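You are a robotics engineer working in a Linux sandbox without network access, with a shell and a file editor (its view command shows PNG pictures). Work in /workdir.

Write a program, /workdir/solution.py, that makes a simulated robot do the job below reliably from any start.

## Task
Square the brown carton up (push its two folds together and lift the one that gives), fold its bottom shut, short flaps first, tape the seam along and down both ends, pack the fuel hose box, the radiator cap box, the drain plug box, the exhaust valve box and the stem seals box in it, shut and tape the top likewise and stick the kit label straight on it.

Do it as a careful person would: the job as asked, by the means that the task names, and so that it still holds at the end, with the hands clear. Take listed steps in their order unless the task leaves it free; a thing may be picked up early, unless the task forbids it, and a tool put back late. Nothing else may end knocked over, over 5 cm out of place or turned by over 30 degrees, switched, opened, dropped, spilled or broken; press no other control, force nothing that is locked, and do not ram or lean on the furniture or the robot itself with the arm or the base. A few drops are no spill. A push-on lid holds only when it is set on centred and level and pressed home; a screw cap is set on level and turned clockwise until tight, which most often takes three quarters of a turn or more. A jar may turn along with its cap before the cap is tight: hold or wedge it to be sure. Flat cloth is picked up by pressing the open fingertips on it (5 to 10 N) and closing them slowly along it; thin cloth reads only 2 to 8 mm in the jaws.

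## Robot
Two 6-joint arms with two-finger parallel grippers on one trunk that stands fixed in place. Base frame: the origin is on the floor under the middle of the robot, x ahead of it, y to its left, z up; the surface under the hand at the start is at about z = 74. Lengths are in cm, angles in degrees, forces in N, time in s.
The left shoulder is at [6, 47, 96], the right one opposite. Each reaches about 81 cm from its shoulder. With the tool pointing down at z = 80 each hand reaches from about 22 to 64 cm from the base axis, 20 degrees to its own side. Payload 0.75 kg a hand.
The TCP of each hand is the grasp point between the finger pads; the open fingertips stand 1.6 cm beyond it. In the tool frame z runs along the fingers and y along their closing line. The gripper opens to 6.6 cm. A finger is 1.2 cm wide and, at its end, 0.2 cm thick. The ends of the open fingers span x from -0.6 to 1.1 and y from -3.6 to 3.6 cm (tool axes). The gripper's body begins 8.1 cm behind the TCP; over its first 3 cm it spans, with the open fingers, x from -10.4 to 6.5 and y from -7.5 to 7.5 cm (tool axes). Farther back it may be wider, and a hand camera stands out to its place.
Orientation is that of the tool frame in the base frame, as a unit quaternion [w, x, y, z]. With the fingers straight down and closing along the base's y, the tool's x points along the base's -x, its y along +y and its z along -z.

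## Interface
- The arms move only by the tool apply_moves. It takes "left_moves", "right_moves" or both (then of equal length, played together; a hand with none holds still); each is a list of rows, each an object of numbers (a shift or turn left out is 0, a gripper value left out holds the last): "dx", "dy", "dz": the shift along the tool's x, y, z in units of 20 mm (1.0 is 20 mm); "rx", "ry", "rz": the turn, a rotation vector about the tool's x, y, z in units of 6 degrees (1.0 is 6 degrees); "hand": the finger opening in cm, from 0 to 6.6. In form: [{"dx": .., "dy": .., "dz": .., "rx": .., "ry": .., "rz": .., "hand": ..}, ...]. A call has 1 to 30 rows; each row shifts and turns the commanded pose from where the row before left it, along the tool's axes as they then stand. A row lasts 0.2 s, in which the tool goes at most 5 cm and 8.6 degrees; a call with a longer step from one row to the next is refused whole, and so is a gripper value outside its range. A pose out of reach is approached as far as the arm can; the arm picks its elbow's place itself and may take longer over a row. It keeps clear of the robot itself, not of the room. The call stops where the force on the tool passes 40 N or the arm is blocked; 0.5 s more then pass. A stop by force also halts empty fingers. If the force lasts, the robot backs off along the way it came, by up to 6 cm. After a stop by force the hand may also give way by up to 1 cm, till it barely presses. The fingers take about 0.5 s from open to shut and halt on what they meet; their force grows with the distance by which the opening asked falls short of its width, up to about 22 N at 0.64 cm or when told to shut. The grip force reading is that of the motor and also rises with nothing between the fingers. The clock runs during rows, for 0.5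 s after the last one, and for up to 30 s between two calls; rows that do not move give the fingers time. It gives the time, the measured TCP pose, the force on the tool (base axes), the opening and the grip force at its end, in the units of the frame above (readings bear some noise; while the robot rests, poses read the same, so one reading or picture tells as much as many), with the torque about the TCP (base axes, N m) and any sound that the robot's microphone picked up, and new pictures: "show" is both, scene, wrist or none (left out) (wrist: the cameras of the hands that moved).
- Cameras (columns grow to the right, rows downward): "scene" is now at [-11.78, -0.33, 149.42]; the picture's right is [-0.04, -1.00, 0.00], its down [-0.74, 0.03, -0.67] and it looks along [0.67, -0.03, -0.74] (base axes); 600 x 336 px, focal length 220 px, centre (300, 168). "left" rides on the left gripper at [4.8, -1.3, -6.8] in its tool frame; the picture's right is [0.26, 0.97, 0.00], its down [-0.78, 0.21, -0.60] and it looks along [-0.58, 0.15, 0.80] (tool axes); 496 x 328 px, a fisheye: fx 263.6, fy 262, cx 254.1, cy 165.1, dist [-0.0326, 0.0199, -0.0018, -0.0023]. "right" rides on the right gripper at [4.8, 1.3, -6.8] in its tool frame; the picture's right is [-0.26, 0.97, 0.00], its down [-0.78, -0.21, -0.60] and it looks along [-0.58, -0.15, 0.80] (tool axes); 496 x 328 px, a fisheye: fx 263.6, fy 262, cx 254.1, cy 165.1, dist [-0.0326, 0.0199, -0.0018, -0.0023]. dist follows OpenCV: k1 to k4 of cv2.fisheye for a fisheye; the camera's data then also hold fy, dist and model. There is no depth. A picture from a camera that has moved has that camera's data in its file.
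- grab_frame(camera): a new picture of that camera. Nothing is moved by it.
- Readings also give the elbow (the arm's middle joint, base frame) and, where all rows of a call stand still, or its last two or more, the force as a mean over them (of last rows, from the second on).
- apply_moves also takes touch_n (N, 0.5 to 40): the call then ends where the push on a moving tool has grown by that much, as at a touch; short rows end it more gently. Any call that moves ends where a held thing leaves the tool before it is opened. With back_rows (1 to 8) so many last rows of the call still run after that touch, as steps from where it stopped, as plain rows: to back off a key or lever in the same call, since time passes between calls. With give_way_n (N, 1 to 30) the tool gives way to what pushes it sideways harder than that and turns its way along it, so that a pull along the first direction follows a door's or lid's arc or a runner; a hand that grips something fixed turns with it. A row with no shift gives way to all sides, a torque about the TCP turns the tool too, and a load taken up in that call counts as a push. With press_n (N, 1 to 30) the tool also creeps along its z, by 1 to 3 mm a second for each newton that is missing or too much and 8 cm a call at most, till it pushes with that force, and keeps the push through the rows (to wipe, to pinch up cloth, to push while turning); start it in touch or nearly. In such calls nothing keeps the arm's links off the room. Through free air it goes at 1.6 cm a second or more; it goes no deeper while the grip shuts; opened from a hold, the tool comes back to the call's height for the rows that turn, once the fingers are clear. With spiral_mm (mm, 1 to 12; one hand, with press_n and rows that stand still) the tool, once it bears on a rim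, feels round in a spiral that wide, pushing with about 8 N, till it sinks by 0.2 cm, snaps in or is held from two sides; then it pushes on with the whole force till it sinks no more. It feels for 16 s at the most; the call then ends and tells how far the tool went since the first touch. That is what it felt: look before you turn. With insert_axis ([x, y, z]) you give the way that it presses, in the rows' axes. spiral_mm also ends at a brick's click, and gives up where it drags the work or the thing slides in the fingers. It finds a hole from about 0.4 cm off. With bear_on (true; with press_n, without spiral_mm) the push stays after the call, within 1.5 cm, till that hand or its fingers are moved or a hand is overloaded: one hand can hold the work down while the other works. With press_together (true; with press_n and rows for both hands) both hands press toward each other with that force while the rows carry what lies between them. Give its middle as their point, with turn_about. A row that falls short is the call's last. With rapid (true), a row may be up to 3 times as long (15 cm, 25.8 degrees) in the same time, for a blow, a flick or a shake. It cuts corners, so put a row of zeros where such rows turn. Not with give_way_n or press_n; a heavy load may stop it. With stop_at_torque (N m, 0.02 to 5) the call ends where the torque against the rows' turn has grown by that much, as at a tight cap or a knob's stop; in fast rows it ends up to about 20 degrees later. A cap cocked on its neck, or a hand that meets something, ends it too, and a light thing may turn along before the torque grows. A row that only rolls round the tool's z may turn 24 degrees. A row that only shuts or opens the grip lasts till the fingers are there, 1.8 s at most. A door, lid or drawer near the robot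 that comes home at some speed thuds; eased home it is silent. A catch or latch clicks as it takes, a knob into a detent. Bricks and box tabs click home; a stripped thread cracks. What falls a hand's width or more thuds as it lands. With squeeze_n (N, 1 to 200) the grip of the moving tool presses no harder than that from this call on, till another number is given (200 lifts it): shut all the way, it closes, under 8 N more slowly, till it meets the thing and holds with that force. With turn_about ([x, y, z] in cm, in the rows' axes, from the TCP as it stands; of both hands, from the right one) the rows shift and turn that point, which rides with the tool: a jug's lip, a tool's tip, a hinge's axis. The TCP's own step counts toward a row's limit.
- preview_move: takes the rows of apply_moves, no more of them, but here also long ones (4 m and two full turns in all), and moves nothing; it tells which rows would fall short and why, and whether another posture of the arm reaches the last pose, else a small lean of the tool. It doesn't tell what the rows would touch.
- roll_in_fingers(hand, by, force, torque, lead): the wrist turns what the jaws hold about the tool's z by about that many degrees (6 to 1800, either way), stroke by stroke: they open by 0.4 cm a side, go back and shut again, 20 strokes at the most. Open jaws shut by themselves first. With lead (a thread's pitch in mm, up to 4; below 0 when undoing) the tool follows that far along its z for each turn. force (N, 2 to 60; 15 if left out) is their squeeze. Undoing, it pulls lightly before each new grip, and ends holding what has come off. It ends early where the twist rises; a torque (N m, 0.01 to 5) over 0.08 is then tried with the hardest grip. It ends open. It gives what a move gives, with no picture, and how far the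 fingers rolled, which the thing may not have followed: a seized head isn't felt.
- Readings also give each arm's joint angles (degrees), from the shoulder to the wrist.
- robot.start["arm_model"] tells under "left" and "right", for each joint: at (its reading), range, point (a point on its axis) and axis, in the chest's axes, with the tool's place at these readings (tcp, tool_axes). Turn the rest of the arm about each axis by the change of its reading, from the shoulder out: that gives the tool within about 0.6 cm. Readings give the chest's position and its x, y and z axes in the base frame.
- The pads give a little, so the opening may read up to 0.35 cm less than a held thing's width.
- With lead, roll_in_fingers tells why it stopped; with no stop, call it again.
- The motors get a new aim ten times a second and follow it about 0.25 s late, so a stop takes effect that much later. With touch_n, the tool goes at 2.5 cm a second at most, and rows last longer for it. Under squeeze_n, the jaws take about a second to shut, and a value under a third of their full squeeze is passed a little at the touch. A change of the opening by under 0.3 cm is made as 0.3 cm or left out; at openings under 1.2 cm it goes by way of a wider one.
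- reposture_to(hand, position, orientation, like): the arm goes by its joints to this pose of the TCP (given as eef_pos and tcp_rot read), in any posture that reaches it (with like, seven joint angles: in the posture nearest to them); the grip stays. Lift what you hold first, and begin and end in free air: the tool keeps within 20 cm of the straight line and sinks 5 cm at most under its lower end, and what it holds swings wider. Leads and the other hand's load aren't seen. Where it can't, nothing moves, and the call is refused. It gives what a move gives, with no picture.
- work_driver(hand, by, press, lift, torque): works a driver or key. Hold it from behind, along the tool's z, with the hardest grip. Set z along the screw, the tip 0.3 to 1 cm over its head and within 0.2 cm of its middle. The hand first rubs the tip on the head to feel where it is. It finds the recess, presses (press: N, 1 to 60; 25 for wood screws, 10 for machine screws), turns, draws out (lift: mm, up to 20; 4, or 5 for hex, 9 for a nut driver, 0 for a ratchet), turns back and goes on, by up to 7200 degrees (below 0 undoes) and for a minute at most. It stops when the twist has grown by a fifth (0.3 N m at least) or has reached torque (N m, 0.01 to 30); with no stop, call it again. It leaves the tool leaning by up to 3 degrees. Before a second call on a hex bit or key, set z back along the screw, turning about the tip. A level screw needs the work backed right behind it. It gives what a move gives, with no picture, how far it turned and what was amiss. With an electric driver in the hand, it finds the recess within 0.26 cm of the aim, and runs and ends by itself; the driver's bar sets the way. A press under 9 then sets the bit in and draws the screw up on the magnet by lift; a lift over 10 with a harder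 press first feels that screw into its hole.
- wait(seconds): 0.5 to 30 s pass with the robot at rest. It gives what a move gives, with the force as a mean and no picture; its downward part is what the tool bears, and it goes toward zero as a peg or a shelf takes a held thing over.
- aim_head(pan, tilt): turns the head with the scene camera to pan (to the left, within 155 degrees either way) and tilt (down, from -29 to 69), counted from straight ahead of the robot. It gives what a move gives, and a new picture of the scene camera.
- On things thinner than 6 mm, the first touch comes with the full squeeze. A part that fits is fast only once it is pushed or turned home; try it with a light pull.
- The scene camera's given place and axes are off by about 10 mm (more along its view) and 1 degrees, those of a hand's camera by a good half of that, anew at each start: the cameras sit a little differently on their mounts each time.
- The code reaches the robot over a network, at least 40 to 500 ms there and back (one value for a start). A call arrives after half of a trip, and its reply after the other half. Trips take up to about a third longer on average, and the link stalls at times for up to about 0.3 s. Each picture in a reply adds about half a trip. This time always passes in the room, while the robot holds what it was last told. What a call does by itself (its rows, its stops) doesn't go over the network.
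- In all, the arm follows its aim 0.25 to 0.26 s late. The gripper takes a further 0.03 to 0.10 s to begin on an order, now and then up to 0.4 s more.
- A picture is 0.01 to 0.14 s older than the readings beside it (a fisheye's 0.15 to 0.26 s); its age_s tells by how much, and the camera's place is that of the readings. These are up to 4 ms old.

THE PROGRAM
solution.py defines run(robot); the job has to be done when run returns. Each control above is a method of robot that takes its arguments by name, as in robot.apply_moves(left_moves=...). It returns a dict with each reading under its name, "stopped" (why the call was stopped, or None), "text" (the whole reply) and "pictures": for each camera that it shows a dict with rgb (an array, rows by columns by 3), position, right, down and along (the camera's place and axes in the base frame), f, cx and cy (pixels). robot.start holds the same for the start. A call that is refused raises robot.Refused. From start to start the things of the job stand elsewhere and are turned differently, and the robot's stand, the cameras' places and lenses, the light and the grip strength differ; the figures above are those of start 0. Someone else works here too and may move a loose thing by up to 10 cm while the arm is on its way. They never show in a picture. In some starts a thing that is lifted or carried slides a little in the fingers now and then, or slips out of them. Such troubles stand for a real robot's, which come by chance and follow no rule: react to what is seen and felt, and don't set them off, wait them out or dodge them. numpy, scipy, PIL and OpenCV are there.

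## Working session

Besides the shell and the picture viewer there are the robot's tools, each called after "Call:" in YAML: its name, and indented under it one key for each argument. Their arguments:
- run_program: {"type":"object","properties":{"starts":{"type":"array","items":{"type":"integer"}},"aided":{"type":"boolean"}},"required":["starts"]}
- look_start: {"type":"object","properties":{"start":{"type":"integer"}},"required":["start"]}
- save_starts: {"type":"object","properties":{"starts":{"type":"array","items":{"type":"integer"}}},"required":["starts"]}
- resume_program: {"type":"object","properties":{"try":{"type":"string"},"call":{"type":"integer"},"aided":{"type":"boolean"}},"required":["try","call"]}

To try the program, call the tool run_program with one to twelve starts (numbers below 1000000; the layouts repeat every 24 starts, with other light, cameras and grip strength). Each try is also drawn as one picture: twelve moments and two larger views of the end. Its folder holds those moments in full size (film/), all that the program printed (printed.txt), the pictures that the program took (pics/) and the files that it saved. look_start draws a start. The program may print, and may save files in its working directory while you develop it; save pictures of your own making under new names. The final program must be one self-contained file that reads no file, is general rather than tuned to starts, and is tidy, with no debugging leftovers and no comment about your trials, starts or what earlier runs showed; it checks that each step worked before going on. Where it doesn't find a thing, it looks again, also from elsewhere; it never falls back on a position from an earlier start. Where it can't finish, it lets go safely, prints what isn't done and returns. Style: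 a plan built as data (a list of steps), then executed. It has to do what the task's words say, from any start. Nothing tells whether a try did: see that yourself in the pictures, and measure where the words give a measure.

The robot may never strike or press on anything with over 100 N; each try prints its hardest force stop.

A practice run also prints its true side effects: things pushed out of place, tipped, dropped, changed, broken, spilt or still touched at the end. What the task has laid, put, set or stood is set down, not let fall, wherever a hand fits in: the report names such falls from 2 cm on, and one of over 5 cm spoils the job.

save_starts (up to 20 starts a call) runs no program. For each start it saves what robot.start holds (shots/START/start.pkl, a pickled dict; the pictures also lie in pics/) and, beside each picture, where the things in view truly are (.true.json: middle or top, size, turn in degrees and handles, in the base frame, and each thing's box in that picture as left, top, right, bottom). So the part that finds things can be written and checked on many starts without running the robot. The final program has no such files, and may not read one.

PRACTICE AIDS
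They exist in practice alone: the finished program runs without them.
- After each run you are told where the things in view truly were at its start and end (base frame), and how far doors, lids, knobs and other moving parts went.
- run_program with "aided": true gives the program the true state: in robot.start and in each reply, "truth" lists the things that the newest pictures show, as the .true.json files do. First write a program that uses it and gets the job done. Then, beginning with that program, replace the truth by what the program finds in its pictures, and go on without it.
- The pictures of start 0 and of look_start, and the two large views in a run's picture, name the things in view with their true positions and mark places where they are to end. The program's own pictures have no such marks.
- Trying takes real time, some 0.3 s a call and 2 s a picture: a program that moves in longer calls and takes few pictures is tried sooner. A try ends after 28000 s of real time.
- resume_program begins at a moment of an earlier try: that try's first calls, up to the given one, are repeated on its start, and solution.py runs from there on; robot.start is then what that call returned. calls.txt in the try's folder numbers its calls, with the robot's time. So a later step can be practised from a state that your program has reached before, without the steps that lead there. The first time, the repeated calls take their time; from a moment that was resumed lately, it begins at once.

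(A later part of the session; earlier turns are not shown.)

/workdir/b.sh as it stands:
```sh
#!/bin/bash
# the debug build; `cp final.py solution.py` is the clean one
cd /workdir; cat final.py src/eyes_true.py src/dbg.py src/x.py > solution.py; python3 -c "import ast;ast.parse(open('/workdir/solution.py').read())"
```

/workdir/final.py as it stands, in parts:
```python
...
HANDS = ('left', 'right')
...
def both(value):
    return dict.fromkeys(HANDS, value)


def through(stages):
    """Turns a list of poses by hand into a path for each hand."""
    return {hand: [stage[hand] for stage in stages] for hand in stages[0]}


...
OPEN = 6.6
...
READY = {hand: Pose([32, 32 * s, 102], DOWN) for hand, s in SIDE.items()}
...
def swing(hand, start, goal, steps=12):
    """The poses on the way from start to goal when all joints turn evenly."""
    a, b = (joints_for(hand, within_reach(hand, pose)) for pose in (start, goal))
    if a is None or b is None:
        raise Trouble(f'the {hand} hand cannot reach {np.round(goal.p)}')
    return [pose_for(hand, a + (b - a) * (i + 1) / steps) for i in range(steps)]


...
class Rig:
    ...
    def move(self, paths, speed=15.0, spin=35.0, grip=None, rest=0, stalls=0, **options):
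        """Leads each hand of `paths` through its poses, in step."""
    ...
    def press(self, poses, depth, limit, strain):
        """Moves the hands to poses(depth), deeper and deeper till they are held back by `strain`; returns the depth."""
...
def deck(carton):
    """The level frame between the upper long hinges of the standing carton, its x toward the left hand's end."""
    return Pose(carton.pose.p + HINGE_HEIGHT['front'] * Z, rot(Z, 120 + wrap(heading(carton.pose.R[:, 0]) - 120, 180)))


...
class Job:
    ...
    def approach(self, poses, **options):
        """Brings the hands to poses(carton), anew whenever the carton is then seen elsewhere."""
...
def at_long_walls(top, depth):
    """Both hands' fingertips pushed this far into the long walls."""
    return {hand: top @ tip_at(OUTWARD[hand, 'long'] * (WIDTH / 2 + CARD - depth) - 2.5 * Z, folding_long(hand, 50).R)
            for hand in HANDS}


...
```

```bash
cd /workdir && sed -n 1020,1620p final.py
```

```text
        """Looks for the carton in the foreseen outcomes of its last handling, and as it was before."""
        guesses, self.outcomes = self.outcomes + [self.carton], []
        self.carton = self.search('the carton', lambda: self.eyes.carton(guesses))
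        return self.carton

    def approach(self, poses, **options):
        """Brings the hands to poses(carton), anew whenever the carton is then seen elsewhere."""
        for _ in range(3):
            before = self.carton.pose
            self.rig.move(poses(self.carton), **options)
            if near(self.see_carton().pose, before, 1.5, 6):
                break
        return self.carton


def survey(job):
    """Calibrates the arms and cameras on the flat carton, finds the things and chooses where to work."""
    rig = job.rig
    eyes = job.eyes = Eyes(rig)
    job.carton, rig.zero = None, both(np.zeros(6))
    job.turn_head(GAZES[0])
    for hand in HANDS:
        rig.anchor(hand, READY[hand])
    rig.move(PARKED, speed=22, grip=both(OPEN))
    shots = [('scene', None, eyes.view())]
    for hand in HANDS:
        rig.move({hand: READY[hand]}, speed=22)
        for q in LOOKOUTS:
            rig.swing_to(hand, pose_for(hand, q), speed=22, spin=40, rest=2)
            shots.append((hand, rig.joints(hand), eyes.view(hand)))
        rig.swing_to(hand, READY[hand], PARKED[hand], speed=22, spin=40)
    job.carton = carton = eyes.calibrate(shots)
    require(carton, 'the flat carton cannot be seen')
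    require(near(job.see_carton().pose, carton.pose, 1.2, 3), 'the carton was moved meanwhile')
    rig.rebase()
    job.see_boxes()
    job.see_gun()
    job.see_label()
    job.gun_home = job.gun
    job.site, job.bench = choose_site(job.gun, job.label), choose_bench(job.gun, job.label)


def choose_site(gun, label):
    """Where the flat carton is opened: the right hand must fit in between it and the gun and the label's feeder."""
    off_gun = gun.p[1] + (37.5 if abs(gun.p[0] - 46) < 6 else 30)
    off_feeder = [y + (37.5 if abs(x - 46) < 4 else 32) for x, y, _ in label @ FEEDER_RIM]
    return Pose([46, max(off_gun, *off_feeder, -2), TABLE])


def choose_bench(gun, label):
    """Where the carton is taped and packed: clear of the gun and the feeder, both its ends within easy reach."""
    def cost(bench):
        ends = [rolling(bench, (x, 0, 5), lean) @ gun_grip(46) for x, lean in ((-15, -33), (15, 55))]
        strain = max(shoulder_load('right', within_reach('right', pose)) for pose in ends)
        room = min(outside([gun.p], bench, (LENGTH, WIDTH, 30)) - 4.4, bench.p[1] - gun.p[1] - 17.5,
                   outside(label @ FEEDER_RIM, bench @ Pose(-23.5 * X), (9, 5, 30)) - 2.2)
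        return max(strain, 2.15) + max(-room, 0) + 0.001 * heading(bench.R[:, 0]) - 0.01 * bench.p[0]
    places = product((35.5, 34.5), np.arange(-8, 12, 0.5), range(140, 151, 2))
    return min((Pose([x, y, TABLE], rot(Z, turn)) for x, y, turn in places), key=cost)


# ---------------------------------------------------------------- handling the boxes

FINGERS = np.array([(x * (0.85 + 0.36 * up), y * (3.6 + 0.45 * up), TIP - up)
                    for up in (0, 1.5, 3, 4.5) for x in (-1, 0, 1) for y in (-1, 1)])
# How far out the left fingertips reach with the hand steep, and with it as flat as the table allows.
LONG_STRETCH, FULL_STRETCH = 71, 74.5
# The boxes wait to the left of this, clear of the work on the carton.
BOX_BORDER = 33


def rim(name):
    """Points around a box, just over its foot."""
    length, width, height = BOXES[name]
    return np.array([(x * length / 2, y * width / 2, 1 - height / 2)
                     for x in np.linspace(-1, 1, 5) for y in (-1, 0, 1)])


def other_boxes(job, name):
    return [(pose, BOXES[other]) for other, pose in job.boxes.items() if other != name]


def stretch(point):
    """How far out from the left shoulder a point lies."""
    return np.hypot(*(point - SHOULDER['left'])[:2])


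def elbow_room(pose):
    """How many degrees the left arm's joints stay off their limits, and off folding it against its own base."""
    q = joints_for('left', pose)
    return joint_room(q) if q is None else min(joint_room(q), 160 - q[2])


def box_grip(job, name):
    """The handiest way to take a box with the left hand, in the box's axes, and how awkward it is."""
    box, (length, width, height) = job.boxes[name], BOXES[name]
    handiest = np.inf, None
    for flip, shift, tilt, lean, skew in product((0, 180), (0, -length / 5, length / 5), (0, 15, -15, 30, -30, 45, -45),
                                                 (0, 4 * height, -4 * height), (0, 10, -10, 20, -20)):
        cost = abs(shift) / 2 + abs(tilt) / 10 + abs(lean) / 2 + abs(skew) / (OPEN - width)
        if cost < handiest[0]:
            R = rot(Z, flip + skew) @ rot(X, lean) @ rot(Y, tilt) @ DOWN
            grip = tip_at([shift, 0, max(-0.4, height / 2 - 2.2)], R)
            if elbow_room(box @ grip) > 5:
                room = min([outside(box @ grip @ FINGERS, *other) for other in other_boxes(job, name)] + [1.2])
                cost += 8 * (1.2 - room) + abs(joints_for('left', box @ grip)[5]) / 400
                handiest = min(handiest, (cost, grip), key=lambda option: option[0])
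    return handiest


def park_left_hand(rig):
    above = rig.aim['left'] + max(0, 90 - rig.aim['left'].p[2]) * Z
    rig.move({'left': [above] + swing('left', above, PARKED['left'])}, speed=22, grip={'left': OPEN})


def look_for_boxes(job):
    park_left_hand(job.rig)
    job.see_boxes()


def hover(job, name, pose):
    """Looks at a box with the left hand's camera, from behind a pose; tells whether it is where it was taken to be."""
    rig, planned = job.rig, job.boxes[name]
    rig.swing_to('left', pose @ Pose([3, 0, -6]) + 3 * Z, grip={'left': OPEN})
    seen = job.eyes.box(name, planned)
    if seen:
        job.boxes[name] = seen
    else:
        look_for_boxes(job)
    return seen and near(seen, planned, 2, 15)


def inch_in(job, name):
    """Drags a box a little way in from the very end of the left arm's reach, by its nearest corner if need be."""
    rig, away = job.rig, unit((job.boxes[name].p - SHOULDER['left']) * (1, 1, 0))

    def finger(tilt):
        box = job.boxes[name]
        to_corner = np.linspace(box.p, min(box @ rim(name), key=stretch), 30)
        x, y, _ = min(to_corner, key=lambda point: max(stretch(point), FULL_STRETCH))
        return tip_at([x, y, TABLE + BOXES[name][2]], leaning(away, tilt) @ rot(Z, 90))
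    short_of_it = finger(38) + -5 * away
    if hover(job, name, short_of_it):
        at = finger(np.interp(stretch(job.boxes[name].p), (LONG_STRETCH, FULL_STRETCH), (43, 53)))
        rig.move({'left': at + 2 * Z}, grip={'left': 0}, rest=2)
        pull = [at + (up * Z - back * away) for back, up in ((0, -0.5), (0.4, -1), (3, -1), (3, 2))]
        rig.move({'left': pull + [short_of_it + 4 * Z]}, speed=3)
        look_for_boxes(job)


def draw_near(job, name):
    """Drags a box that stands too far off to be gripped toward the left arm, under the fingertips."""
    rig, box = job.rig, job.boxes[name]
    others = other_boxes(job, name) + [(footing(job.carton), (28, 41, 8))]

    def ease(way):
        swept = np.vstack([box @ rim(name) + share * way for share in np.linspace(0.1, 1, 10)])
        return min([outside(swept, *other) for other in others] + [2]) - np.linalg.norm(way) / 10
    ways = [length * rot(Z, turn) @ X for length in range(3, 34, 2) for turn in range(60, 220, 10)]
    way = max((way for way in ways if stretch(box.p + way) < 56), key=ease)
    away = unit((box.p - SHOULDER['left']) * (1, 1, 0))
    finger = tip_at(BOXES[name][2] / 2 * Z - BOXES[name][1] / 6 * unit(way), leaning(away, 25))
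    if hover(job, name, within_reach('left', finger + box.p)):
        at = within_reach('left', finger + job.boxes[name].p)
        rig.move({'left': at + 2 * Z}, grip={'left': 1.5})
        depth = rig.press(lambda depth: {'left': at + -depth * Z}, 0.3, 1.5, 0.6)
        rig.move({'left': at + (way - depth * Z)}, speed=6)
        look_for_boxes(job)


def holds_box(rig, name):
    """Whether the left hand holds a box by two of its long faces."""
    return min(abs(rig.opening('left') - size) for size in BOXES[name][1:]) < 0.55


def take_box(job, name):
    """Lifts a box off the table; returns the grip on it."""
    rig = job.rig
    for _ in range(8):
        cost, grip = box_grip(job, name)
        if stretch(job.boxes[name].p) > LONG_STRETCH:
            inch_in(job, name)
        elif cost > 3 and stretch(job.boxes[name].p) > 58:
            draw_near(job, name)
        elif hover(job, name, job.boxes[name] @ grip):
            at = job.boxes[name] @ grip
            rig.move({'left': at.back(3.5)}, speed=8)
            rig.move({'left': at}, speed=5)
            rig.grip({'left': 0}, squeeze_n=10)
            job.taken_at = at
            rig.move({'left': at + 6 * Z}, speed=10)
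            if holds_box(rig, name):
                square = frame(grip.R[:, 2] * vec(1, 0, 1), y=Y * np.sign(grip.R[1, 1]))
                return Pose(square @ grip.R.T @ grip.p, square)
            set_box_down(job, at + 0.5 * Z)
            look_for_boxes(job)
    raise Trouble(f'the {name} could not be picked up')


def set_box_down(job, at):
    rig = job.rig
    rig.swing_to('left', at + 8 * Z, at + 3 * Z)
    rig.lower('left', at, 1)
    job.taken_at = None
    rig.grip({'left': OPEN})


def free_spot(job, name, grip, border):
    """The nearest place left of the border where a box can stand apart from the others."""
    spots = [Pose([x, y, TABLE + BOXES[name][2] / 2], rot(Z, yaw))
             for x in range(28, 62, 2) for y in range(34, 72, 2) for yaw in (0, 90, 180, 270)]
    spots.sort(key=lambda spot: -spot.p[1] + 0.3 * spot.p[0] + spot.gap(job.boxes[name])[1] / 30)
    for apart in (4.5, 3.5, 2.5):
        for spot in spots:
            edge = spot @ rim(name)
            if (edge[:, 1].min() > border and job.eyes.on_table(edge).min() > 1.5 + BOXES[name][2]
                    and all(outside(edge, *other) > apart for other in other_boxes(job, name))
                    and stretch(spot.p) < 56 and elbow_room(spot @ grip) > 15):
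                return spot
    raise Trouble(f'there is no room on the table for the {name}')


def set_apart(job, name, grip, border=BOX_BORDER):
    set_box_down(job, free_spot(job, name, grip, border) @ grip)
    look_for_boxes(job)


def take_upright(job, name):
    """Lifts a box with the hand upright, as it must be in the carton; one that is hemmed in is first set apart."""
    for _ in range(3):
        grip = take_box(job, name)
        if abs(grip.R[0, 2]) < sin(10):
            return grip
        set_apart(job, name, grip)
    raise Trouble(f'the {name} cannot be taken from above')


def make_room(job):
    """Moves the boxes that are in the carton's way, far off or hard to grip to free places."""
    rig = job.rig
    border = max(job.site.p[1] + 27, BOX_BORDER)
    for _ in range(12):
        cost = {name: box_grip(job, name)[0] for name in job.boxes}
        astray = [name for name, box in job.boxes.items()
                  if (box @ rim(name))[:, 1].min() < border - 1.5 or stretch(box.p) > 58 or cost[name] > 3]
        if not astray:
            return rig.move(READY, speed=22)
        name = min(astray, key=cost.get)
        set_apart(job, name, take_box(job, name), border)
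    raise Trouble('the boxes are still in the way')


# ---------------------------------------------------------------- squaring the carton up

AJAR = 19
# The stages of raising the right fold: its angle, and by how much the push is eased.
OPENING = [(5, 0), (10, 0), (18, 0.5), (30, 1.3), (45, 1.8), (60, 2)]


def on_flat(ground, height):
    """Both hands' fingertips this far over the flat carton."""
    return {hand: ground @ tip_at([0, 14 * s, height + 1.35 - 0.15 * s], leaning(-s * Y, 18))
            for hand, s in SIDE.items()}


def slide_flat(job):
    """Slides the flat carton under both hands to where it is to be opened."""
    rig = job.rig
    for slack in (1.5, 1.5, 2, 3, None):
        here = footing(job.see_carton())
        require(slack, 'the flat carton does not slide')
        handy = abs(here.p[0] - job.site.p[0]) < 4 and here.p[1] < 18 and here.gap(job.site)[1] < 12
        if job.carton.stands or job.carton.square > AJAR and handy:
            return
        if (np.abs(here.p - job.site.p - Y) < (slack, slack + 1, 1)).all() and here.gap(job.site)[1] < 6 * slack:
            return
        here = footing(job.approach(lambda carton: on_flat(footing(carton), 11), grip=both(OPEN)))
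        depth = rig.press(lambda depth: on_flat(here, -depth), 0.5, 2.5, 0.7)
        job.outcomes = [job.carton.carried(job.site @ here.inv()), lying(job.site, 8)]
        rig.move(on_flat(job.site, -depth), speed=6, spin=15)
        rig.move(on_flat(job.site, 12))


def pushing_fold(tilt, angle):
    """Both fingertips against the fold, from where that is."""
    under = np.interp(angle, (0, 30, 60, 80), (0, 0.15, 1.15, 1.65))
    return tip_at(-under * Z, leaning(Y, np.interp(angle, (60, 95), (tilt, 48))))


def astride_fold(tilt, angle):
    """One finger under the fold and one over it, from where that is."""
    tilt, deep, aside = (np.interp(angle, (0, 10, 45, 98), stages)
                         for stages in ((tilt, tilt, 45, 45), (0, 1.5, 2, 1.8), (1.75, 1.75, 1.5, -0.3)))
    across, _, along = leaning(Y, tilt, camera=1).T
    return tip_at(deep * along + aside * across, frame(along, x=-X))


def at_folds(at_fold, ground, angle, push, nearer=0):
    """The left hand stopping one fold of the lying carton, the right one at the other, raised to this angle."""
    ground += -nearer * Y
    lean, height = (np.interp(angle, (20, 55, 88), stages) for stages in ((10, 25, 49), (-0.25, 0.6, 1.8)))
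    fold = vec(0, push - 3.5 - WIDTH * cos(angle), WIDTH * sin(angle) + 0.45)
    return {'left': ground @ tip_at([0, 21.6, height], leaning(-Y, lean)), 'right': ground @ (at_fold(angle) + fold)}


def break_open(job):
    """Pushes the flat carton's two folds together and lifts the right one; once that is off the table, astride it."""
    rig = job.rig
    for tilt in (36, 36, 42, 30, None):
        first = job.see_carton().square - 2
        if job.carton.square > AJAR:
            return
        require(tilt, 'the flat carton does not open')
        at_fold = partial(astride_fold if first > 7 else pushing_fold, tilt)
        ground = footing(job.approach(lambda carton: at_folds(at_fold, footing(carton) + 9 * Z, 0, -2),
                                      grip={'left': OPEN, 'right': 3.5}, squeeze_n=200))
        hands = partial(at_folds, at_fold, ground)
        job.outcomes, push, nearer, back = [lying(ground, 60), lying(ground, 29)], -2.0, 0, (40, 20, 5)
        rig.move(hands(first, push), speed=8)
        for _ in range(4):
            strain = (rig.lag('left') - rig.lag('right')) @ ground.R[:, 1]
            if strain < 1.7 and (first < 7 or push < 2):
                push += 2.6 - 1.1 * strain
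                rig.move(hands(first, push), speed=4)
        rig.move(through([hands(max(angle, first), push - ease) for angle, ease in OPENING]), speed=4)
        if job.see_carton().square > 30:
            nearer, back = max(0, ground.p[1] - 12), (85, 70, 55, 40, 25, 20)
            job.outcomes = [lying(ground + -nearer * Y, 29)]
            rig.move(through([hands(angle, push - 2.3, (angle - 60) / 38 * nearer) for angle in (75, 88, 98)]), speed=5)
        job.outcomes = [lying(ground + -nearer * Y, square) for square in (29, 15, 2)]
        stages = [hands(angle, push - 3.5, nearer) for angle in back] + [hands(back[-1], -3, nearer)]
        rig.move(through(stages), speed=10)
        rig.move({hand: [rig.aim[hand] + vec(0, s, 9), READY[hand]] for hand, s in SIDE.items()})


def back_hinge(carton):
    """A level frame on the hinge of the lying carton's upper bottom flap."""
    return Pose(carton.pose @ carton.flap('back', 'bottom')[0], footing(carton).R) @ Pose([0, 4.5, -0.2])


def on_back_flap(swivel, hinge, rise, pitch):
    """The left hand holding that flap, raised by an angle."""
    return hinge @ Pose(6.8 * vec(-cos(rise), 0, sin(rise)), frame(rot(Y, pitch) @ rot(Z, swivel) @ X, x=Y))


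def holds_card(rig, hand):
    return 0.1 < rig.opening(hand) < 0.8


def stand_up(job):
    """Lifts the lying carton by its upper bottom flap and sets it down on its top flaps."""
    rig = job.rig
    if job.carton.stands:
        return
    grip, y = partial(on_back_flap, np.interp(job.carton.pose.p[1], (10, 22), (-35, -27))), max(-1, job.site.p[1] - 13)

    def over_flap(carton):
        return {'left': swing('left', rig.aim['left'], grip(back_hinge(carton), 0, 38) + vec(-2.4, 0, 8))}
    carton = job.approach(over_flap, grip={'left': OPEN})
    hinge, ground = back_hinge(carton), footing(carton)
    rig.move({'left': [grip(hinge, 0, 38) + vec(x, 0, 1.2) for x in (-2.4, 1.2)]}, speed=8)
    rig.move({'left': grip(hinge, 0, 0).turned(ground.R[:, 1], 20, ground @ ((FLAP + DECK) * X))}, speed=8)
    rig.grip({'left': 0}, squeeze_n=200)
    require(holds_card(rig, 'left'), 'the bottom flap was missed')
    job.outcomes = [Carton(Pose([36, y + 2, 87.6], frame(-Z, x=Y)), 47)]
    stages = (39, 22.5, 30), (40, 24, 60), (42, 21.5, 82), (42, 18.8, 90)
    rig.move({'left': [grip(Pose([x, y, TABLE + z]), rise, rise) for x, z, rise in stages]}, speed=8, spin=25)
    rig.grip({'left': OPEN})
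    rig.move({'left': [rig.aim['left'] + vec(0, 6, 5.5), READY['left'] + 6 * Z]})
    require(job.see_carton().stands, 'the carton does not stand')


def flap_grips(top, angle, skew=0.0):
    """The hands' poses that hold both upper short flaps at this angle, the walls `skew` off square."""
    grips = {}
    for hand, s in SIDE.items():
        lean = 0 if hand == 'left' else (heading(top.R[:, 0]) % 360 - 90) / 3
        wall = top @ Pose(on_flap(hand, 'short', 0, 0, 0), rot(Z, skew) @ rot(Y, -s * angle))
        grips[hand] = wall @ Pose([0, 0, 7.2], rot(X, -lean) @ frame(-Z, x=Y))
    return grips


def take_short_flaps(job):
    """Grips both upper short flaps; returns the deck."""
    rig = job.rig

    def grips(carton, back=0):
        skew = carton.pose.R[2, 2] * (90 - carton.square)
        poses = flap_grips(deck(carton), min(-8, np.mean(carton.upper('short'))), skew)
        return {hand: pose.back(back) for hand, pose in poses.items()}
    rig.move({hand: pose + 8 * SIDE[hand] * Y for hand, pose in grips(job.carton, 6).items()}, grip=both(OPEN))
    rig.move(grips(job.approach(lambda carton: grips(carton, 6))), speed=10)
    rig.grip(both(0), squeeze_n=200)
    require(all(holds_card(rig, hand) for hand in HANDS), 'the short flaps were missed')
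    return deck(job.carton)


def let_go(rig):
    rig.grip(both(OPEN))
    rig.move({hand: rig.aim[hand].back(6) for hand in HANDS})


def true_up(job):
    """Bends the walls on past square, so far that they spring back to it."""
    rig = job.rig
    for more in (0, 1, 1, 1, None):
        skew = job.carton.square - 90
        if abs(skew) < 4.5 or max(job.carton.upper('short') + job.carton.upper('long')) > 30:
            return
        require(more is not None, 'the carton does not stay square')
        over = 47 - more * max(skew, -10) if skew < 0 else -25
        top = take_short_flaps(job)
        job.outcomes = [Carton(job.carton.pose)]
        rig.move(through([flap_grips(top, -8, skew) for skew in (0, over / 2, over, over / 2, 0)]), spin=20)
        let_go(rig)
        job.see_carton()


def at_long_walls(top, depth):
    """Both hands' fingertips pushed this far into the long walls."""
    return {hand: top @ tip_at(OUTWARD[hand, 'long'] * (WIDTH / 2 + CARD - depth) - 2.5 * Z, folding_long(hand, 50).R)
            for hand in HANDS}


def turn_for_taping(job):
    """Brings the carton to the bench: by its short flaps, or between the hands once these are folded."""
    rig = job.rig
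    there = job.bench + (deck(job.see_carton()).p[2] - TABLE) * Z
    folded = max(job.carton.upper('short') + job.carton.upper('long')) > 30
    if near(there, deck(job.carton), *((3, 9) if folded else (1.5, 4))):
        return
    if folded:
        beside = at_long_walls(deck(job.carton), -5)
        rig.move({hand: swing(hand, rig.aim[hand], beside[hand] + 12 * Z) for hand in HANDS}, grip=both(OPEN))
        here = deck(job.approach(lambda carton: at_long_walls(deck(carton), -3)))
        hands = partial(at_long_walls, depth=rig.press(partial(at_long_walls, here), 0.5, 2, 0.6))
    else:
        here, hands = take_short_flaps(job), partial(flap_grips, angle=-12)
    job.outcomes = [job.carton.carried(there @ here.inv())]
    rig.move(through([hands(top) for top in straight(here, there)]), speed=8, spin=25)
    let_go(rig)
    if folded:
        rig.move({hand: [rig.aim[hand] + 10 * Z, READY[hand]] for hand in HANDS})
    require(near(there, deck(job.see_carton()), 4, 12), 'the carton did not follow the hands')


# ---------------------------------------------------------------- folding the flaps

def folding_short(hand, angle, off=0.3):
    """The open jaws astride a short wall, the inner finger on its flap."""
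    tilt, radius = (np.interp(angle, (-30, 20, 60, 120), stages) for stages in ((38, 35, 30, 12), (7, 6, 5, 4.6)))
    R = rot(Z, 90 + 90 * SIDE[hand]) @ rot(X, -15) @ rot(Y, -tilt) @ frame(-Z, x=Y)
    return tip_at(on_flap(hand, 'short', angle, radius, off) + SIDE[hand] * Y - R[:, 1] * OPEN / 2, R)


def creasing_short(hand):
    """The jaws around a short wall and its flap, which hangs down inside."""
    return tip_at([SIDE[hand] * (LENGTH / 2 - 0.7), SIDE[hand], -4.2], folding_short(hand, 125).R)


def breaking_short(hand, angle, off):
    """The half open jaws astride a short flap, the outer pad on it."""
    R = folding_short(hand, 20).R
    return tip_at(on_flap(hand, 'short', angle, 6.5, off) + 2.25 * R[:, 1], R)


def break_short_creases(job):
    """Bends both short flaps in with the pads, whose friction keeps the open carton from folding up sideways."""
    rig = job.rig
    first = min(job.carton.upper('short'))
    if first > 35 or max(job.carton.upper('long')) > 35:
        return

    def hands(top, angle, off=0):
        return {hand: top @ breaking_short(hand, angle, off) for hand in HANDS}
    top = deck(job.approach(lambda carton: hands(deck(carton) + 5 * Z, first, 1.8), grip=both(4.5)))
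    job.outcomes = [job.carton.folded(both(54))]
    rig.move(through([hands(top, first, 1.8)] + [hands(top, angle) for angle in np.linspace(first, 100, 8)]), speed=8)
    rig.move(through([hands(top, 70, 1), hands(top, 40, 3)]))
    require(min(job.see_carton().upper('short')) > 35, 'the short flaps do not bend')


def stay_folded(carton, creased):
    return all(angle > (70 if wall in creased else 35) for wall, angle in zip(PAIRS['short'], carton.upper('short')))


def fold_short_flaps(job, creasing):
    """Folds both in; the `creasing` hands pinch theirs against the wall, so that it stays down."""
    rig = job.rig
    first = min(job.carton.upper('short'))
    if stay_folded(job.carton, creasing) or max(job.carton.upper('long')) > 35:
        return
    start = {hand: folding_short(hand, first) + 3.5 * OUTWARD[hand, 'short'] for hand in HANDS}
    rig.move({hand: deck(job.carton) @ start[hand] + 6 * Z for hand in HANDS}, grip=both(OPEN))
    top = deck(job.approach(lambda carton: {hand: deck(carton) @ start[hand] for hand in HANDS}))
    job.outcomes = [job.carton.folded({wall: 100 if wall in creasing else 57 for wall in HANDS})]
    angles = np.linspace(first, 105, 8)
    rig.move({hand: [top @ folding_short(hand, angle) for angle in angles] for hand in HANDS}, speed=8)
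    rig.move({hand: [top @ folding_short(hand, 125), top @ creasing_short(hand)] for hand in creasing}, speed=6)
    rig.grip(dict.fromkeys(creasing, 1.3), squeeze_n=200)
    rig.grip(dict.fromkeys(creasing, OPEN))
    rig.move({hand: [top @ folding_short(hand, *at) for at in [(90, 2), (60, 2), (30, 2), (0, 5)]] for hand in HANDS})
    require(stay_folded(job.see_carton(), creasing), 'the short flaps do not stay folded')


def folding_long(hand, angle, off=0.5):
    """The fingertips this far off the outer face of a long flap."""
    tilt, roll, radius = (np.interp(angle, (-30, 10, 50), stages)
                          for stages in ((46, 42, 42), (32, 24, 18), (7, 6.6, 6)))
    return tip_at(on_flap(hand, 'long', angle, radius, off) - 0.4 * SIDE[hand] * X,
                  rot(Y, 18 if hand == 'left' else -roll) @ leaning(-OUTWARD[hand, 'long'], tilt))


def push_long_flaps(job, hands, x):
    """Folds down the long flap on the side of each of these hands, and keeps it pressed."""
    rig = job.rig
    first = min(job.carton.upper('long'))
    top = deck(job.carton) @ Pose(x * X)
    start = {hand: folding_long(hand, first, 4.5) for hand in hands}
    corner = {hand: top @ (start[hand] + (19 * SIDE[hand] - x) * X) for hand in hands}
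    rig.move({hand: [corner[hand], top @ start[hand]] for hand in hands}, grip=dict.fromkeys(hands, 3))
    job.outcomes = [job.carton.folded({job.carton.long_wall(hand): 90 for hand in hands})]
    angles = np.linspace(first, 90, 8)
    rig.move({hand: [top @ folding_long(hand, angle) for angle in angles] for hand in hands}, speed=8)
    rig.press(lambda depth: {hand: top @ folding_long(hand, 90, -depth) for hand in hands}, 1, 3, 2)
    job.see_carton()


def holding_short(inside, z):
    """The left hand's lower finger lying flat on its short flap, this far in from the wall."""
    R = rot(Y, 60) @ frame(-Z, x=-Y)
    return tip_at(vec(LENGTH / 2 - inside, -4.3, z) + R[:, 1] * OPEN / 2, R)


def fold_long_top_flaps(job):
    """The boxes leave no room to crease the left short flap, so it is held till the first long flap covers it."""
    rig, top = job.rig, deck(job.carton)
    if max(job.carton.upper('long')) > 35:
        return push_long_flaps(job, HANDS, 2.5)
    rig.move({'left': [top @ holding_short(*at) for at in [(-1, 8), (4, 6), (4.5, 0.5), (4.5, -2.2)]]}, speed=8)
    job.carton = job.carton.folded({'left': 92})
    push_long_flaps(job, ['right'], 2.5)
    require(max(job.carton.upper('long')) > 60, 'the long flap does not fold')
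    rig.move({'left': [top @ holding_short(*at) for at in [(4.5, 2), (-6, 4)]]})
    push_long_flaps(job, ['left'], 2.5)


def astride_seam(y, z):
    """The left hand with a finger on either side of the seam."""
    return tip_at([6.5, y, z], leaning(-X, 42))


def hold_seam(job):
    """Holds both long flaps down with the left hand, which frees the right one."""
    rig, top = job.rig, deck(job.carton)
    off_flap = [top @ folding_long('left', angle, 2) for angle in (90, 65, 40)]
    rig.move({'left': off_flap + [top @ astride_seam(-2.5, 8)]}, grip={'left': OPEN})
    rig.move({'left': [top @ astride_seam(*at) for at in [(-1.8, 4.5), (-0.4, 2.5), (0, 0.5)]]}, speed=6)
    rig.press(lambda depth: {'left': top @ astride_seam(0, -depth)}, 1, 3, 2.4)
    rig.move({'right': [rig.aim['right'] + vec(0, -12, 10), READY['right']]})
    require(min(job.see_carton().upper('long')) > 70, 'the long flaps are not held shut')


# ---------------------------------------------------------------- taping

ROLLER_AT_WALL = LENGTH / 2 + 0.2 + ROLLER
# The stretches of the seam that must be under tape, measured along it from its middle.
TAPE_RUNS = {'far end': (-17.4, -13), 'seam': (-11.5, 11.5), 'near end': (13.2, 17.6)}


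def gun_grip(pitch):
    """The hand on the tape gun's handle; the gun's axes: origin in the roller, y to the handle, z along the roller."""
    return Pose([3.3, 18.3, 0], frame([0, -cos(pitch), -sin(pitch)], x=[0, -sin(pitch), cos(pitch)]))


def rolling(top, point, lean):
    """The gun along the seam, leaning ahead, its roller at this point in the deck's axes."""
    return top @ Pose(point, frame(Y, y=[sin(lean), 0, cos(lean)]))


def beside_carton(job):
    """The right hand holding the gun upright, clear of the carton."""
    return rolling(deck(job.carton), (-5, 0, 8), 0) @ gun_grip(46) + -14 * Y


def holds_gun(rig):
    return 1.6 < rig.opening('right') < 3.2


def take_gun(job):
    """Picks the tape gun up by its handle and brings it, upright, to the carton's far end."""
    rig = job.rig
    for _ in range(4):
        grip = job.gun @ gun_grip(55)
        rig.swing_to('right', grip.back(10) + 8 * Z, grip.back(7), grip={'right': OPEN})
        seen = job.eyes.near_gun(job.gun)
        if seen and seen.gap(job.gun)[0] < 4:
            job.gun, grip = seen, seen @ gun_grip(55)
            rig.move({'right': [grip.back(5), grip]}, speed=6)
            rig.grip({'right': 0}, squeeze_n=200)
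            rig.load['right'] = 1
```

```bash
cd /workdir && sed -n 1835,1910p final.py; echo ......; sed -n 2010,2200p final.py; cat src/dbg.py
```

```text
        way.append(pose @ Pose(DECK * Z) @ grip)
    job.outcomes = [job.carton.carried(way[-1] @ (here @ grip).inv())]
    job.outcomes[0].flaps |= {('back', 'top'): 18} | {(wall, 'bottom'): 90 for wall in WALLS}
    rig.move({'left': [pose + Z for pose in way] + way[-1:]}, speed=8, spin=25)
    rig.grip({'left': 4})
    rig.move({'left': [way[-1].back(8), way[-1].back(8) + 14 * Y]})
    job.bare, job.tapings = set(TAPE_RUNS), 0
    require(quarters(job.see_carton()) > quarter, 'the carton did not roll over')


def spreading(hand, kind, angle, off):
    """The open jaws astride a flap, the inner finger this far off its inner face."""
    out = OUTWARD[hand, kind]
    R = rot(X, -15) @ frame(-Z, x=Y) if kind == 'short' else frame(-Z - 0.25 * out, x=X)
    return tip_at(on_flap(hand, kind, angle, 6.3, -off) + OPEN / 2 * R[:, 1] * np.sign(R[:, 1] @ out), R)


def spread_flaps(job, kind):
    """Bends the long or the short top flaps outward, to make way for the boxes."""
    rig = job.rig

    def hands(top, angle, off=0):
        return {hand: top @ spreading(hand, kind, angle, off) for hand in HANDS}
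    for last in (-70, -85, None):
        first = max(job.carton.upper(kind))
        if first < -17:
            return
        require(last, f'the {kind} flaps do not stay spread')
        top = deck(job.approach(lambda carton: hands(deck(carton) + 7 * Z, first, 2.5), grip=both(OPEN)))
        job.outcomes = [job.carton.folded(dict.fromkeys(PAIRS[kind], -29))]
        stages = [hands(top, first, 2.5)] + [hands(top, angle) for angle in np.linspace(first, last, 4)]
        rig.move(through(stages), speed=8)
        rig.move(through([hands(top, -30, 2), hands(top + 7 * Z, -10, 2), READY]))
        job.see_carton()


def pack(job, name):
    """Sets a box down at its place in the carton."""
    rig = job.rig
    if name not in job.boxes:
        return
    x, floor, lean = PACKING[name]
    _, width, height = BOXES[name]
    grip = take_upright(job, name)
    rig.move({'left': rig.aim['left'] + 14 * Z})
    top = deck(job.see_carton())
    place = top @ Pose([x, 1, floor + height / 2 - 9.5], rot(Z, 90 * np.sign(grip.R[0, 0])))
    at = (place.turned(top.R[:, 1], -lean) + width / 2 * sin(abs(lean)) * Z) @ grip
    over = at + (top.p[2] + 15 - at.p[2]) * Z
    rig.swing_to('left', over)
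    rig.move({'left': at + 3 * Z}, speed=10)
    rig.lower('left', at, 1)
    require(holds_box(rig, name), f'the {name} slipped out of the hand')
    require(rig.pose('left').p[2] < at.p[2] + 3, f'the {name} does not go down into its place')
    job.taken_at = None
    rig.grip({'left': min(OPEN, width + 1)})
    rig.move({'left': [at.back(4), over]}, speed=10)
    rig.grip({'left': OPEN})
    require(job.eyes.box(name, place, True), f'the {name} is not seen in the carton')
    del job.boxes[name]
    rig.move({'left': swing('left', over, READY['left'])})


def is_packed(name, job):
    """Whether a box has left the table and shows in the carton."""
    rig, top = job.rig, deck(job.carton)
    park_left_hand(rig)
    if name in job.boxes and (name in job.missing_boxes()
                              or outside([job.boxes[name].p], top, (LENGTH, WIDTH, 30)) < 0):
        over = top @ Pose([2, 4, 15], rot(Z, -90) @ DOWN)
        rig.move({'left': [READY['left'], *swing('left', READY['left'], over)]}, rest=2)
        if job.eyes.shows_inside(name, top):
            del job.boxes[name]
        rig.swing_to('left', READY['left'])
    return name not in job.boxes

......
        away = unit((rig.aim['right'].p - job.carton.pose.p) * (1, 1, 0))
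        rig.escape('right', rig.aim['right'] + (1.5 * away + 2 * Z))
        rig.escape('right', rig.aim['right'] + vec(-3, -3, 10))
        back_off(rig, 'left')
        rig.unwind('left', READY['left'])
        rig.unwind('right', beside_carton(job))
        lay_gun_down(job)
    if job.taken_at and 1.5 < rig.opening('left') < 6:
        rig.move({'left': rig.aim['left'] + max(0, 98 - rig.aim['left'].p[2]) * Z}, speed=8)
        set_box_down(job, job.taken_at)
    rig.load['right'], job.taken_at = 0, None
    empty = ['left'] if job.has_label else HANDS
    for hand in empty:
        back_off(rig, hand)
    for hand in empty:
        rig.unwind(hand, READY[hand])
    if job.has_label:
        rig.move({'right': straight(rig.aim['right'] + 6 * Z, over_feeder(job.label))})
    if job.carton:
        if max(job.carton.upper('long')) > 70:
            job.outcomes.append(job.carton.folded(dict(zip(PAIRS['long'], np.minimum(job.carton.upper('long'), 53)))))
        elif job.carton.stands and job.carton.end == 'bottom':
            job.outcomes += [Carton(job.carton.pose, square) for square in (90, 55)]
        job.see_carton()


def give_up(job):
    """Sets down what a hand may still hold, right where it is, and takes the hands clear."""
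    rig = job.rig
    for hand in HANDS:
        with suppress(Trouble, rig.robot.Refused):
            at = rig.aim[hand]
            if 1.5 < rig.opening(hand) < 6 and (rig.load[hand] or hand == 'left' and job.taken_at):
                rig.press(lambda depth: {hand: at + -depth * Z}, 1, at.p[2] - TABLE - TIP, 1)
        with suppress(Trouble, rig.robot.Refused):
            rig.grip({hand: OPEN})
            rig.load[hand] = 0
            back_off(rig, hand)


# ---------------------------------------------------------------- the plan

# A step is an action and its arguments; done(job) tells after a trouble whether the part is done all the same.
Part = namedtuple('Part', 'name steps done', defaults=[None])
TAPING = [(hold_seam,), (take_gun,), (tape_far_end,), (tape_along_seam,), (tape_near_end,), (tear_tape_off,),
          (lay_gun_down,), (check_tape,)]
PLAN = [
    Part('look over the table', [(survey,)]),
    Part('make room for the carton', [(make_room,)]),
    Part('square the carton up', [(slide_flat,), (break_open,), (stand_up,), (true_up,)]),
    Part('shut and tape its bottom', [(turn_for_taping,), (true_up,), (break_short_creases,),
                                      (fold_short_flaps, HANDS), (push_long_flaps, HANDS, 0), *TAPING], is_taped),
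    Part('turn it over', [(roll_over, 0), (roll_over, 1), (spread_flaps, 'long'), (spread_flaps, 'short')]),
    *[Part(f'pack the {name}', [(pack, name)], partial(is_packed, name)) for name in PACKING],
    Part('shut and tape its top', [(turn_for_taping,), (fold_short_flaps, ['right']), (fold_long_top_flaps,),
                                   *TAPING], is_taped),
    Part('lay the label on it', [(take_label,), (lay_label,)], is_labelled),
    Part('press the label on', [(press_label,)]),
    Part('put the tape gun back', [(put_gun_back,)]),
]
ATTEMPTS = 8


def carry_out(job, part):
    """Runs the steps of one part of the plan, from the first again after a trouble; tells whether it got done."""
    for attempt in range(ATTEMPTS + 1):
        try:
            if attempt:
                withdraw(job)
                if part.done and part.done(job):
                    return True
            if attempt < ATTEMPTS:
                for action, *args in part.steps:
                    action(job, *args)
                return True
        except Exception as trouble:
            print(f'Trouble trying to {part.name}: {trouble}.')
    return False


def run(robot):
    job = Job(robot)
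    for number, part in enumerate(PLAN):
        if not carry_out(job, part):
            give_up(job)
            return print(f'Not done: {"; ".join(part.name for part in PLAN[number:])}.')
    print('The job is done.')

from scipy.optimize import least_squares
import pickle, glob, os, sys, types, copy, traceback
np.set_printoptions(precision=1, suppress=True, linewidth=200)
KNOWN = ('stopped','text','clock','truth','pictures','chest position','chest axes','head pan, tilt','stops so far')
Rig.force = lambda s, hand: np.array(s.reply[hand + '_force'])
def rep(g, tag, hands=HANDS):
    print(tag, end=' ')
    for h in ([hands] if isinstance(hands,str) else hands):
        print(f'{h[0]} e', g.lag(h).round(1), 'F', g.force(h).round().astype(int), 'w%.1f' % g.opening(h), end='  ')
    print(g.heard, g.reply['stopped'] or '')
def truth(g):
    return {n.replace('brown carton ', ''): t for n, t in g.robot.truth.items()}
def snap(g, *cams):
    for c in cams or ('scene',): g.robot.grab_frame(camera=c)
def _key(r): return (r['clock'], tuple(r['left_eef_pos']), tuple(r['right_eef_pos']))
class Spy:
    def __init__(s, robot):
        s._r = robot; s.start = s.last = robot.start; s.Refused = robot.Refused; s.n = 0; s.job = None; s.step = 0
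        s.truth = {t['name']: t for t in robot.start.get('truth', [])}
    def __reduce__(s): return (int, ())
    def dump(s):
        with open('state3.pkl', 'ab') as f: pickle.dump((_key(s.last), s.n, s.step, s.truth, pickle.dumps(s.job)), f)
    def __getattr__(s, name):
        f = getattr(s._r, name)
        def call(**kw):
            was = s.last; r = f(**kw); s.n += 1
            if 'left_eef_pos' in r: s.last = r
            PICS.update(r.get('pictures') or {})
            if r.get('stopped') and not ('left the tool' in r['stopped'] and 'fold_short_flaps' in [l.name for l in traceback.extract_stack()]):
                print('   !! stop at call', s.n, r['stopped'][11:75])
                if 'blocked' in r['stopped']:
                    h = 'left' if 'left hand' in r['stopped'] else 'right'; n = int(re.search(r'row (\d+)', r['stopped'])[1])
                    if len(kw[h + '_moves']) < 30:
                        P = s.job.rig.sent[h]; L = [P.p]
                        for w in kw[h + '_moves'][::-1]: P = P @ Pose(2 * vec(w['dx'], w['dy'], w['dz']), turn_matrix(6 * vec(w['rx'], w['ry'], w['rz']))).inv(); L.insert(0, P.p)
                        print('     cmd', *L[max(0, n - 4):n + 1], 'was', was[h + '_eef_pos'], 'is', r[h + '_eef_pos'], r[h + '_force'], round(r['clock'] - was['clock'], 1))
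            if 'short' in r.get('text', ''): print('   !! short at call', s.n, [l[-110:] for l in r['text'].split('\n') if 'short' in l])
            new = {t['name']: t for t in r.get('truth', [])}
            if sum('carton' in n for n in new) >= 4: s.truth = {n: t for n, t in s.truth.items() if 'carton' not in n}
            s.truth.update(new)
            return r
        return call
def mark(job, name=''):
    spy = job.rig.robot; spy.dump(); print(f'@{spy.n} t{spy.last["clock"]:.0f} {name}')
def states(fn):
    with open(fn, 'rb') as f:
        while True:
            try: yield pickle.load(f)
            except EOFError: break
def picklable():
    m = types.ModuleType('sol'); m.__dict__.update(globals()); sys.modules['sol'] = m
    for v in list(globals().values()):
        if isinstance(v, type) and v.__module__ == Spy.__module__ and v is not Spy: v.__module__ = 'sol'
def run(robot):
    picklable()
    spy = Spy(robot); job = None
    if robot.start['clock'] > 0:
        k = _key(robot.start); best = None
        for fn in sorted(glob.glob('../*/state3.pkl'))[::-1][:400]:
            for e in states(fn):
                d = abs(e[0][0] - k[0]) * 0.01 + np.abs(np.array(e[0][1:]) - np.array(k[1:])).sum()
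                if best is None or d < best[0] - 1e-9: best = (d, e, fn)
            if best and best[0] < 1e-6: break
        print('resumed', best[0], best[1][1:3], best[2])
        _, spy.n, spy.step, spy.truth, blob = best[1]; job = pickle.loads(blob); job.rig.robot = spy
    spy.job = job = job or Job(spy); job.__dict__.setdefault('has_label', False)
    if JUMP: spy.step = [f[0].startswith(JUMP) for f in FLAT].index(True)
    fails = {}; prepare(job)
    def where(e): return ' '.join(f'{l.name}:{l.lineno}' for l in traceback.extract_tb(e.__traceback__) if l.name not in ('run', 'require', 'move', 'call', '_traced', '_traced2', '_command'))
    try:
        while spy.step < len(FLAT) and not any(f[0].startswith(UNTIL) for f in FLAT[:spy.step + 1]):
            name, first, action, *args = FLAT[spy.step]
            try: action(job, *args); spy.step += 1; mark(job, name)
            except (Trouble, spy.Refused) as e:
                print('TROUBLE', where(e), str(e)[:110]); fails[first] = fails.get(first, 0) + 1
                part = PLAN[int(name.split()[0])]; done = False
                for _ in range(2):
                    try: withdraw(job); done = bool(part.done and part.done(job)); break
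                    except (Trouble, spy.Refused) as e: print('TROUBLE', where(e), str(e)[:110])
                spy.step = first + done * len(part.steps); mark(job, 'withdrawn')
                if not done and fails[first] >= TRIES: print('GAVE UP'); give_up(job); return
        extra(job); print('DONE')
    except Exception: print('CRASH', traceback.format_exc()[-900:])
    finally: print('END call', spy.n, ' ' * 3000)
FLAT = []; TRIES = 5
for _i, (_, _steps, _) in enumerate(PLAN): FLAT += [(f'{_i} {s[0].__name__}' + ''.join(' ' + a for a in s[1:] if isinstance(a, str)), len(FLAT), *s) for s in _steps]

def true_carton(g):
    T = truth(g) if not isinstance(g, dict) else g
    sq = [T[w + ' wall']['now'] if w != 'back' else 180 - T['back wall']['now'] for w in WALLS if w + ' wall' in T]
    fl = {(w, e): T[f'{w} {e} flap']['now'] for w in WALLS for e in ENDS if f'{w} {e} flap' in T}
    c = Carton(Pose(), sq[0] if sq else 90, fl); A = []; B = []
    if 'brown carton' in T: A.append(c.wall('front')[0]); B.append(T['brown carton']['centre'])
    for w in WALLS:
        if w + ' wall' in T: A.append(c.wall(w)[0]); B.append(T[w + ' wall']['centre'])
    for (w, e) in fl:
        h, al, d, _ = c.flap(w, e); t = T[f'{w} {e} flap']
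        A += [h, h + d * FLAP / 2]; B += [t['pivot'], t['centre']]
    if len(A) < 4: return None
    A = np.array(A); B = np.array(B)
    R = Rotation.align_vectors(B - B.mean(0), A - A.mean(0))[0].as_matrix()
    c.pose = Pose(B.mean(0) - R @ A.mean(0), R); c.res = np.abs(c.pose @ A - B).max(); c.seen = fl; c.sq_seen = bool(sq)
    return c
def cstr(c):
    seen = getattr(c, 'seen', c.flaps)
    f = lambda e: ' '.join(f'{w[0]}{c.flaps[w, e]:.0f}' for w in WALLS if (w, e) in seen and abs(c.flaps[w, e]) > 2)
    return f'p {c.pose.p} yaw {heading(c.pose.R[:,0]):.0f} tilt {np.degrees(np.arccos(np.clip(c.pose.R[2,2],-1,1))):.0f} sq {c.square:.0f} B[{f("bottom")}] T[{f("top")}]'
def tr(g, *names):
    snap(g); T = truth(g); c = true_carton(g)
    s = cstr(c) if c else 'no carton'
    for n in names:
        if n in T: s += f' | {n[:8]} ' + ' '.join(str(v) for k, v in T[n].items() if k in ('centre', 'yaw', 'tilt'))
    print('     T:', s)
def true_gun(g, guess):
    t=truth(g).get('red tape gun')
    if not t: return None
    def f(x):
        P=Pose(guess.p+x[:3],turn_matrix(x[3:])@guess.R)
        m=-P.R[:,1]
        return np.r_[P@[5,14.1,0]-t['centre'],P@[3.3,23.4,0]-t['handles'][0],0.1*wrap(heading(m)-t['yaw'])*np.hypot(*m[:2]),0.1*(np.degrees(np.arccos(min(1,P.R[2,2])))-t['tilt']),x[3:]*0.002]
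    x=least_squares(f,np.zeros(6)+.01).x
    return Pose(guess.p+x[:3],turn_matrix(x[3:])@guess.R)
def true_pose(g, name):
    t = truth(g).get(name)
    return t and Pose(t['centre'], rot(Z, t['yaw']))
def record(g, kind, arg, *cams):
    pics = {c: g.robot.grab_frame(camera=c)['pictures'][c] for c in cams}
    who = [l.name for l in traceback.extract_stack()]; who = who[who.index('run') + 1]
    with open('rec.pkl', 'ab') as f:
        pickle.dump(dict(kind=kind, who=who, n=g.robot.n, arg=arg, pics=pics, truth=truth(g), reply={k: v for k, v in g.reply.items() if k not in ('pictures', 'truth')}), f)
def merged_carton(g, guess):
    c = true_carton(g); seen = dict.fromkeys(c.flaps, np.nan) | c.seen
    c = Carton(c.pose, c.square, seen).carried(Pose()); guess = min(np.atleast_1d(guess), key=lambda o: o.pose.gap(c.pose)[1])
    c.flaps = {k: guess.flaps[k] if np.isnan(v) else v for k, v in c.flaps.items()}
    return c
UNTIL = 'zzz'; JUMP = ''
def extra(job): pass
def prepare(job): pass
TRACE = {}
_move = Rig.move
LEANS = []
def _traced(s, paths, **k):
    try: return _traced2(s, paths, **k)
    finally:
        if LEANS and max(l for h, l in LEANS) > 25: print('   lean', max(LEANS, key=lambda e: e[1]), [f'{l.name}:{l.lineno}' for l in traceback.extract_stack()][-2], file=sys.__stdout__ if 'dry' in sys.argv[0] else None)
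        LEANS.clear()
        names = [l.name for l in traceback.extract_stack()]
        if any(n.startswith(('tape_', 'tear_')) for n in names):
            HEARD.append(s.heard.replace('heard:', '').replace('rip', 'r').replace('snap', 'S').replace(',', '').replace(' ', '') + '|' * (k.get('speed') == 3))
        elif s.heard or max(max(np.linalg.norm(s.lag(h)) / LOUD, np.linalg.norm(s.force(h)) / 32) for h in paths) > 0.9: rep(s, '  ' + [f'{l.name}:{l.lineno}' for l in traceback.extract_stack() if l.name not in ('press', '_pressed', 'grip', 'approach', 'roll', 'lower', 'brace')][-2], list(paths))
HEARD = []; LOUD = 3.3
_sight = sight_roller
def roller_text(job):
    s = job.rig; c = true_carton(s); Q = deck(c).inv() @ true_gun(s, s.pose('right') @ job.hold.inv())
    return Q.p, deck(c), f'ln{heading((Q.R[2, 1], Q.R[0, 1])):.0f} c{(c.pose.p - job.bench.p) @ job.bench.R[:, :2]}'
def sight_roller(job, point, inward):
    m = _sight(job, point, inward); s = job.rig; k = [i for i in range(3) if not inward[i]]; est = deck(job.carton).inv() @ m; t = 'est %s' % est[k]
    if getattr(s.robot, 'truth', None): p, top, t = roller_text(job); t = f'{p} e{(est - p)[k]} {t}'
    HEARD.append(f' {t} lag %.1f ' % -(s.lag('right') @ deck(job.carton).R @ inward))
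    return m
_stroke = stroke
def stroke(job, *a, **k):
    try: _stroke(job, *a, **k)
    finally: print('  tape', ''.join(HEARD)); HEARD.clear()
def _traced2(s, paths, **k):
    who = [l.name for l in traceback.extract_stack() if l.name in TRACE]
    if not who or k.get('rest'): return _move(s, paths, **k)
    every = TRACE[who[-1]]; paths = {h: p if isinstance(p, list) else [p] for h, p in paths.items()}
    for i in range(0, max(map(len, paths.values())), every):
        part = {h: p[i:i + every] for h, p in paths.items() if len(p) > i}
        ok = _move(s, part, **k); hd = s.heard; snap(s); c = true_carton(s)
        print(f'#{s.robot.n}', ' '.join(f'{h[0]}{s.lag(h).round(1)}' for h in part), hd, watch(s, c))
    return True
Rig.move = _traced
def watch(g, c):
    job = g.robot.job
    if g.load['right'] and hasattr(job, 'hold') and c:
        P = true_gun(g, g.pose('right') @ job.hold.inv()); Q = deck(c).inv() @ P
        return f'roller {Q.p} lean {heading((Q.R[2,1], Q.R[0,1])):.0f} c {c.pose.p[:2]} ' + cstr(c).split(' sq ')[1]
    return cstr(c) if c else ''
```

```bash
cd /workdir && python3 - <<'E'
s=open('final.py').read()
old="""        beside = at_long_walls(deck(job.carton), -5)
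        rig.move({hand: swing(hand, rig.aim[hand], beside[hand] + 12 * Z) for hand in HANDS}, grip=both(OPEN))
        here = deck(job.approach(lambda carton: at_long_walls(deck(carton), -3)))
        hands = partial(at_long_walls, depth=rig.press(partial(at_long_walls, here), 0.5, 2, 0.6))
"""
new="""        beside = at_long_walls(deck(job.carton), -8)
        rig.move({hand: swing(hand, rig.aim[hand], beside[hand] + 13 * Z) for hand in HANDS}, grip=both(OPEN))
        here = deck(job.approach(lambda carton: at_long_walls(deck(carton), -3)))
        hands = partial(at_long_walls, depth=rig.press(partial(at_long_walls, here), 0.5, 3, 1.4))
"""
assert old in s
s=s.replace(old,new)
old="rig.move({hand: [rig.aim[hand] + 10 * Z, READY[hand]] for hand in HANDS})"
assert old in s
s=s.replace(old,"rig.move(through([at_long_walls(there + 13 * Z, -8), READY]))")
open('final.py','w').write(s)
E
./b.sh
```

```text
(no output)
```

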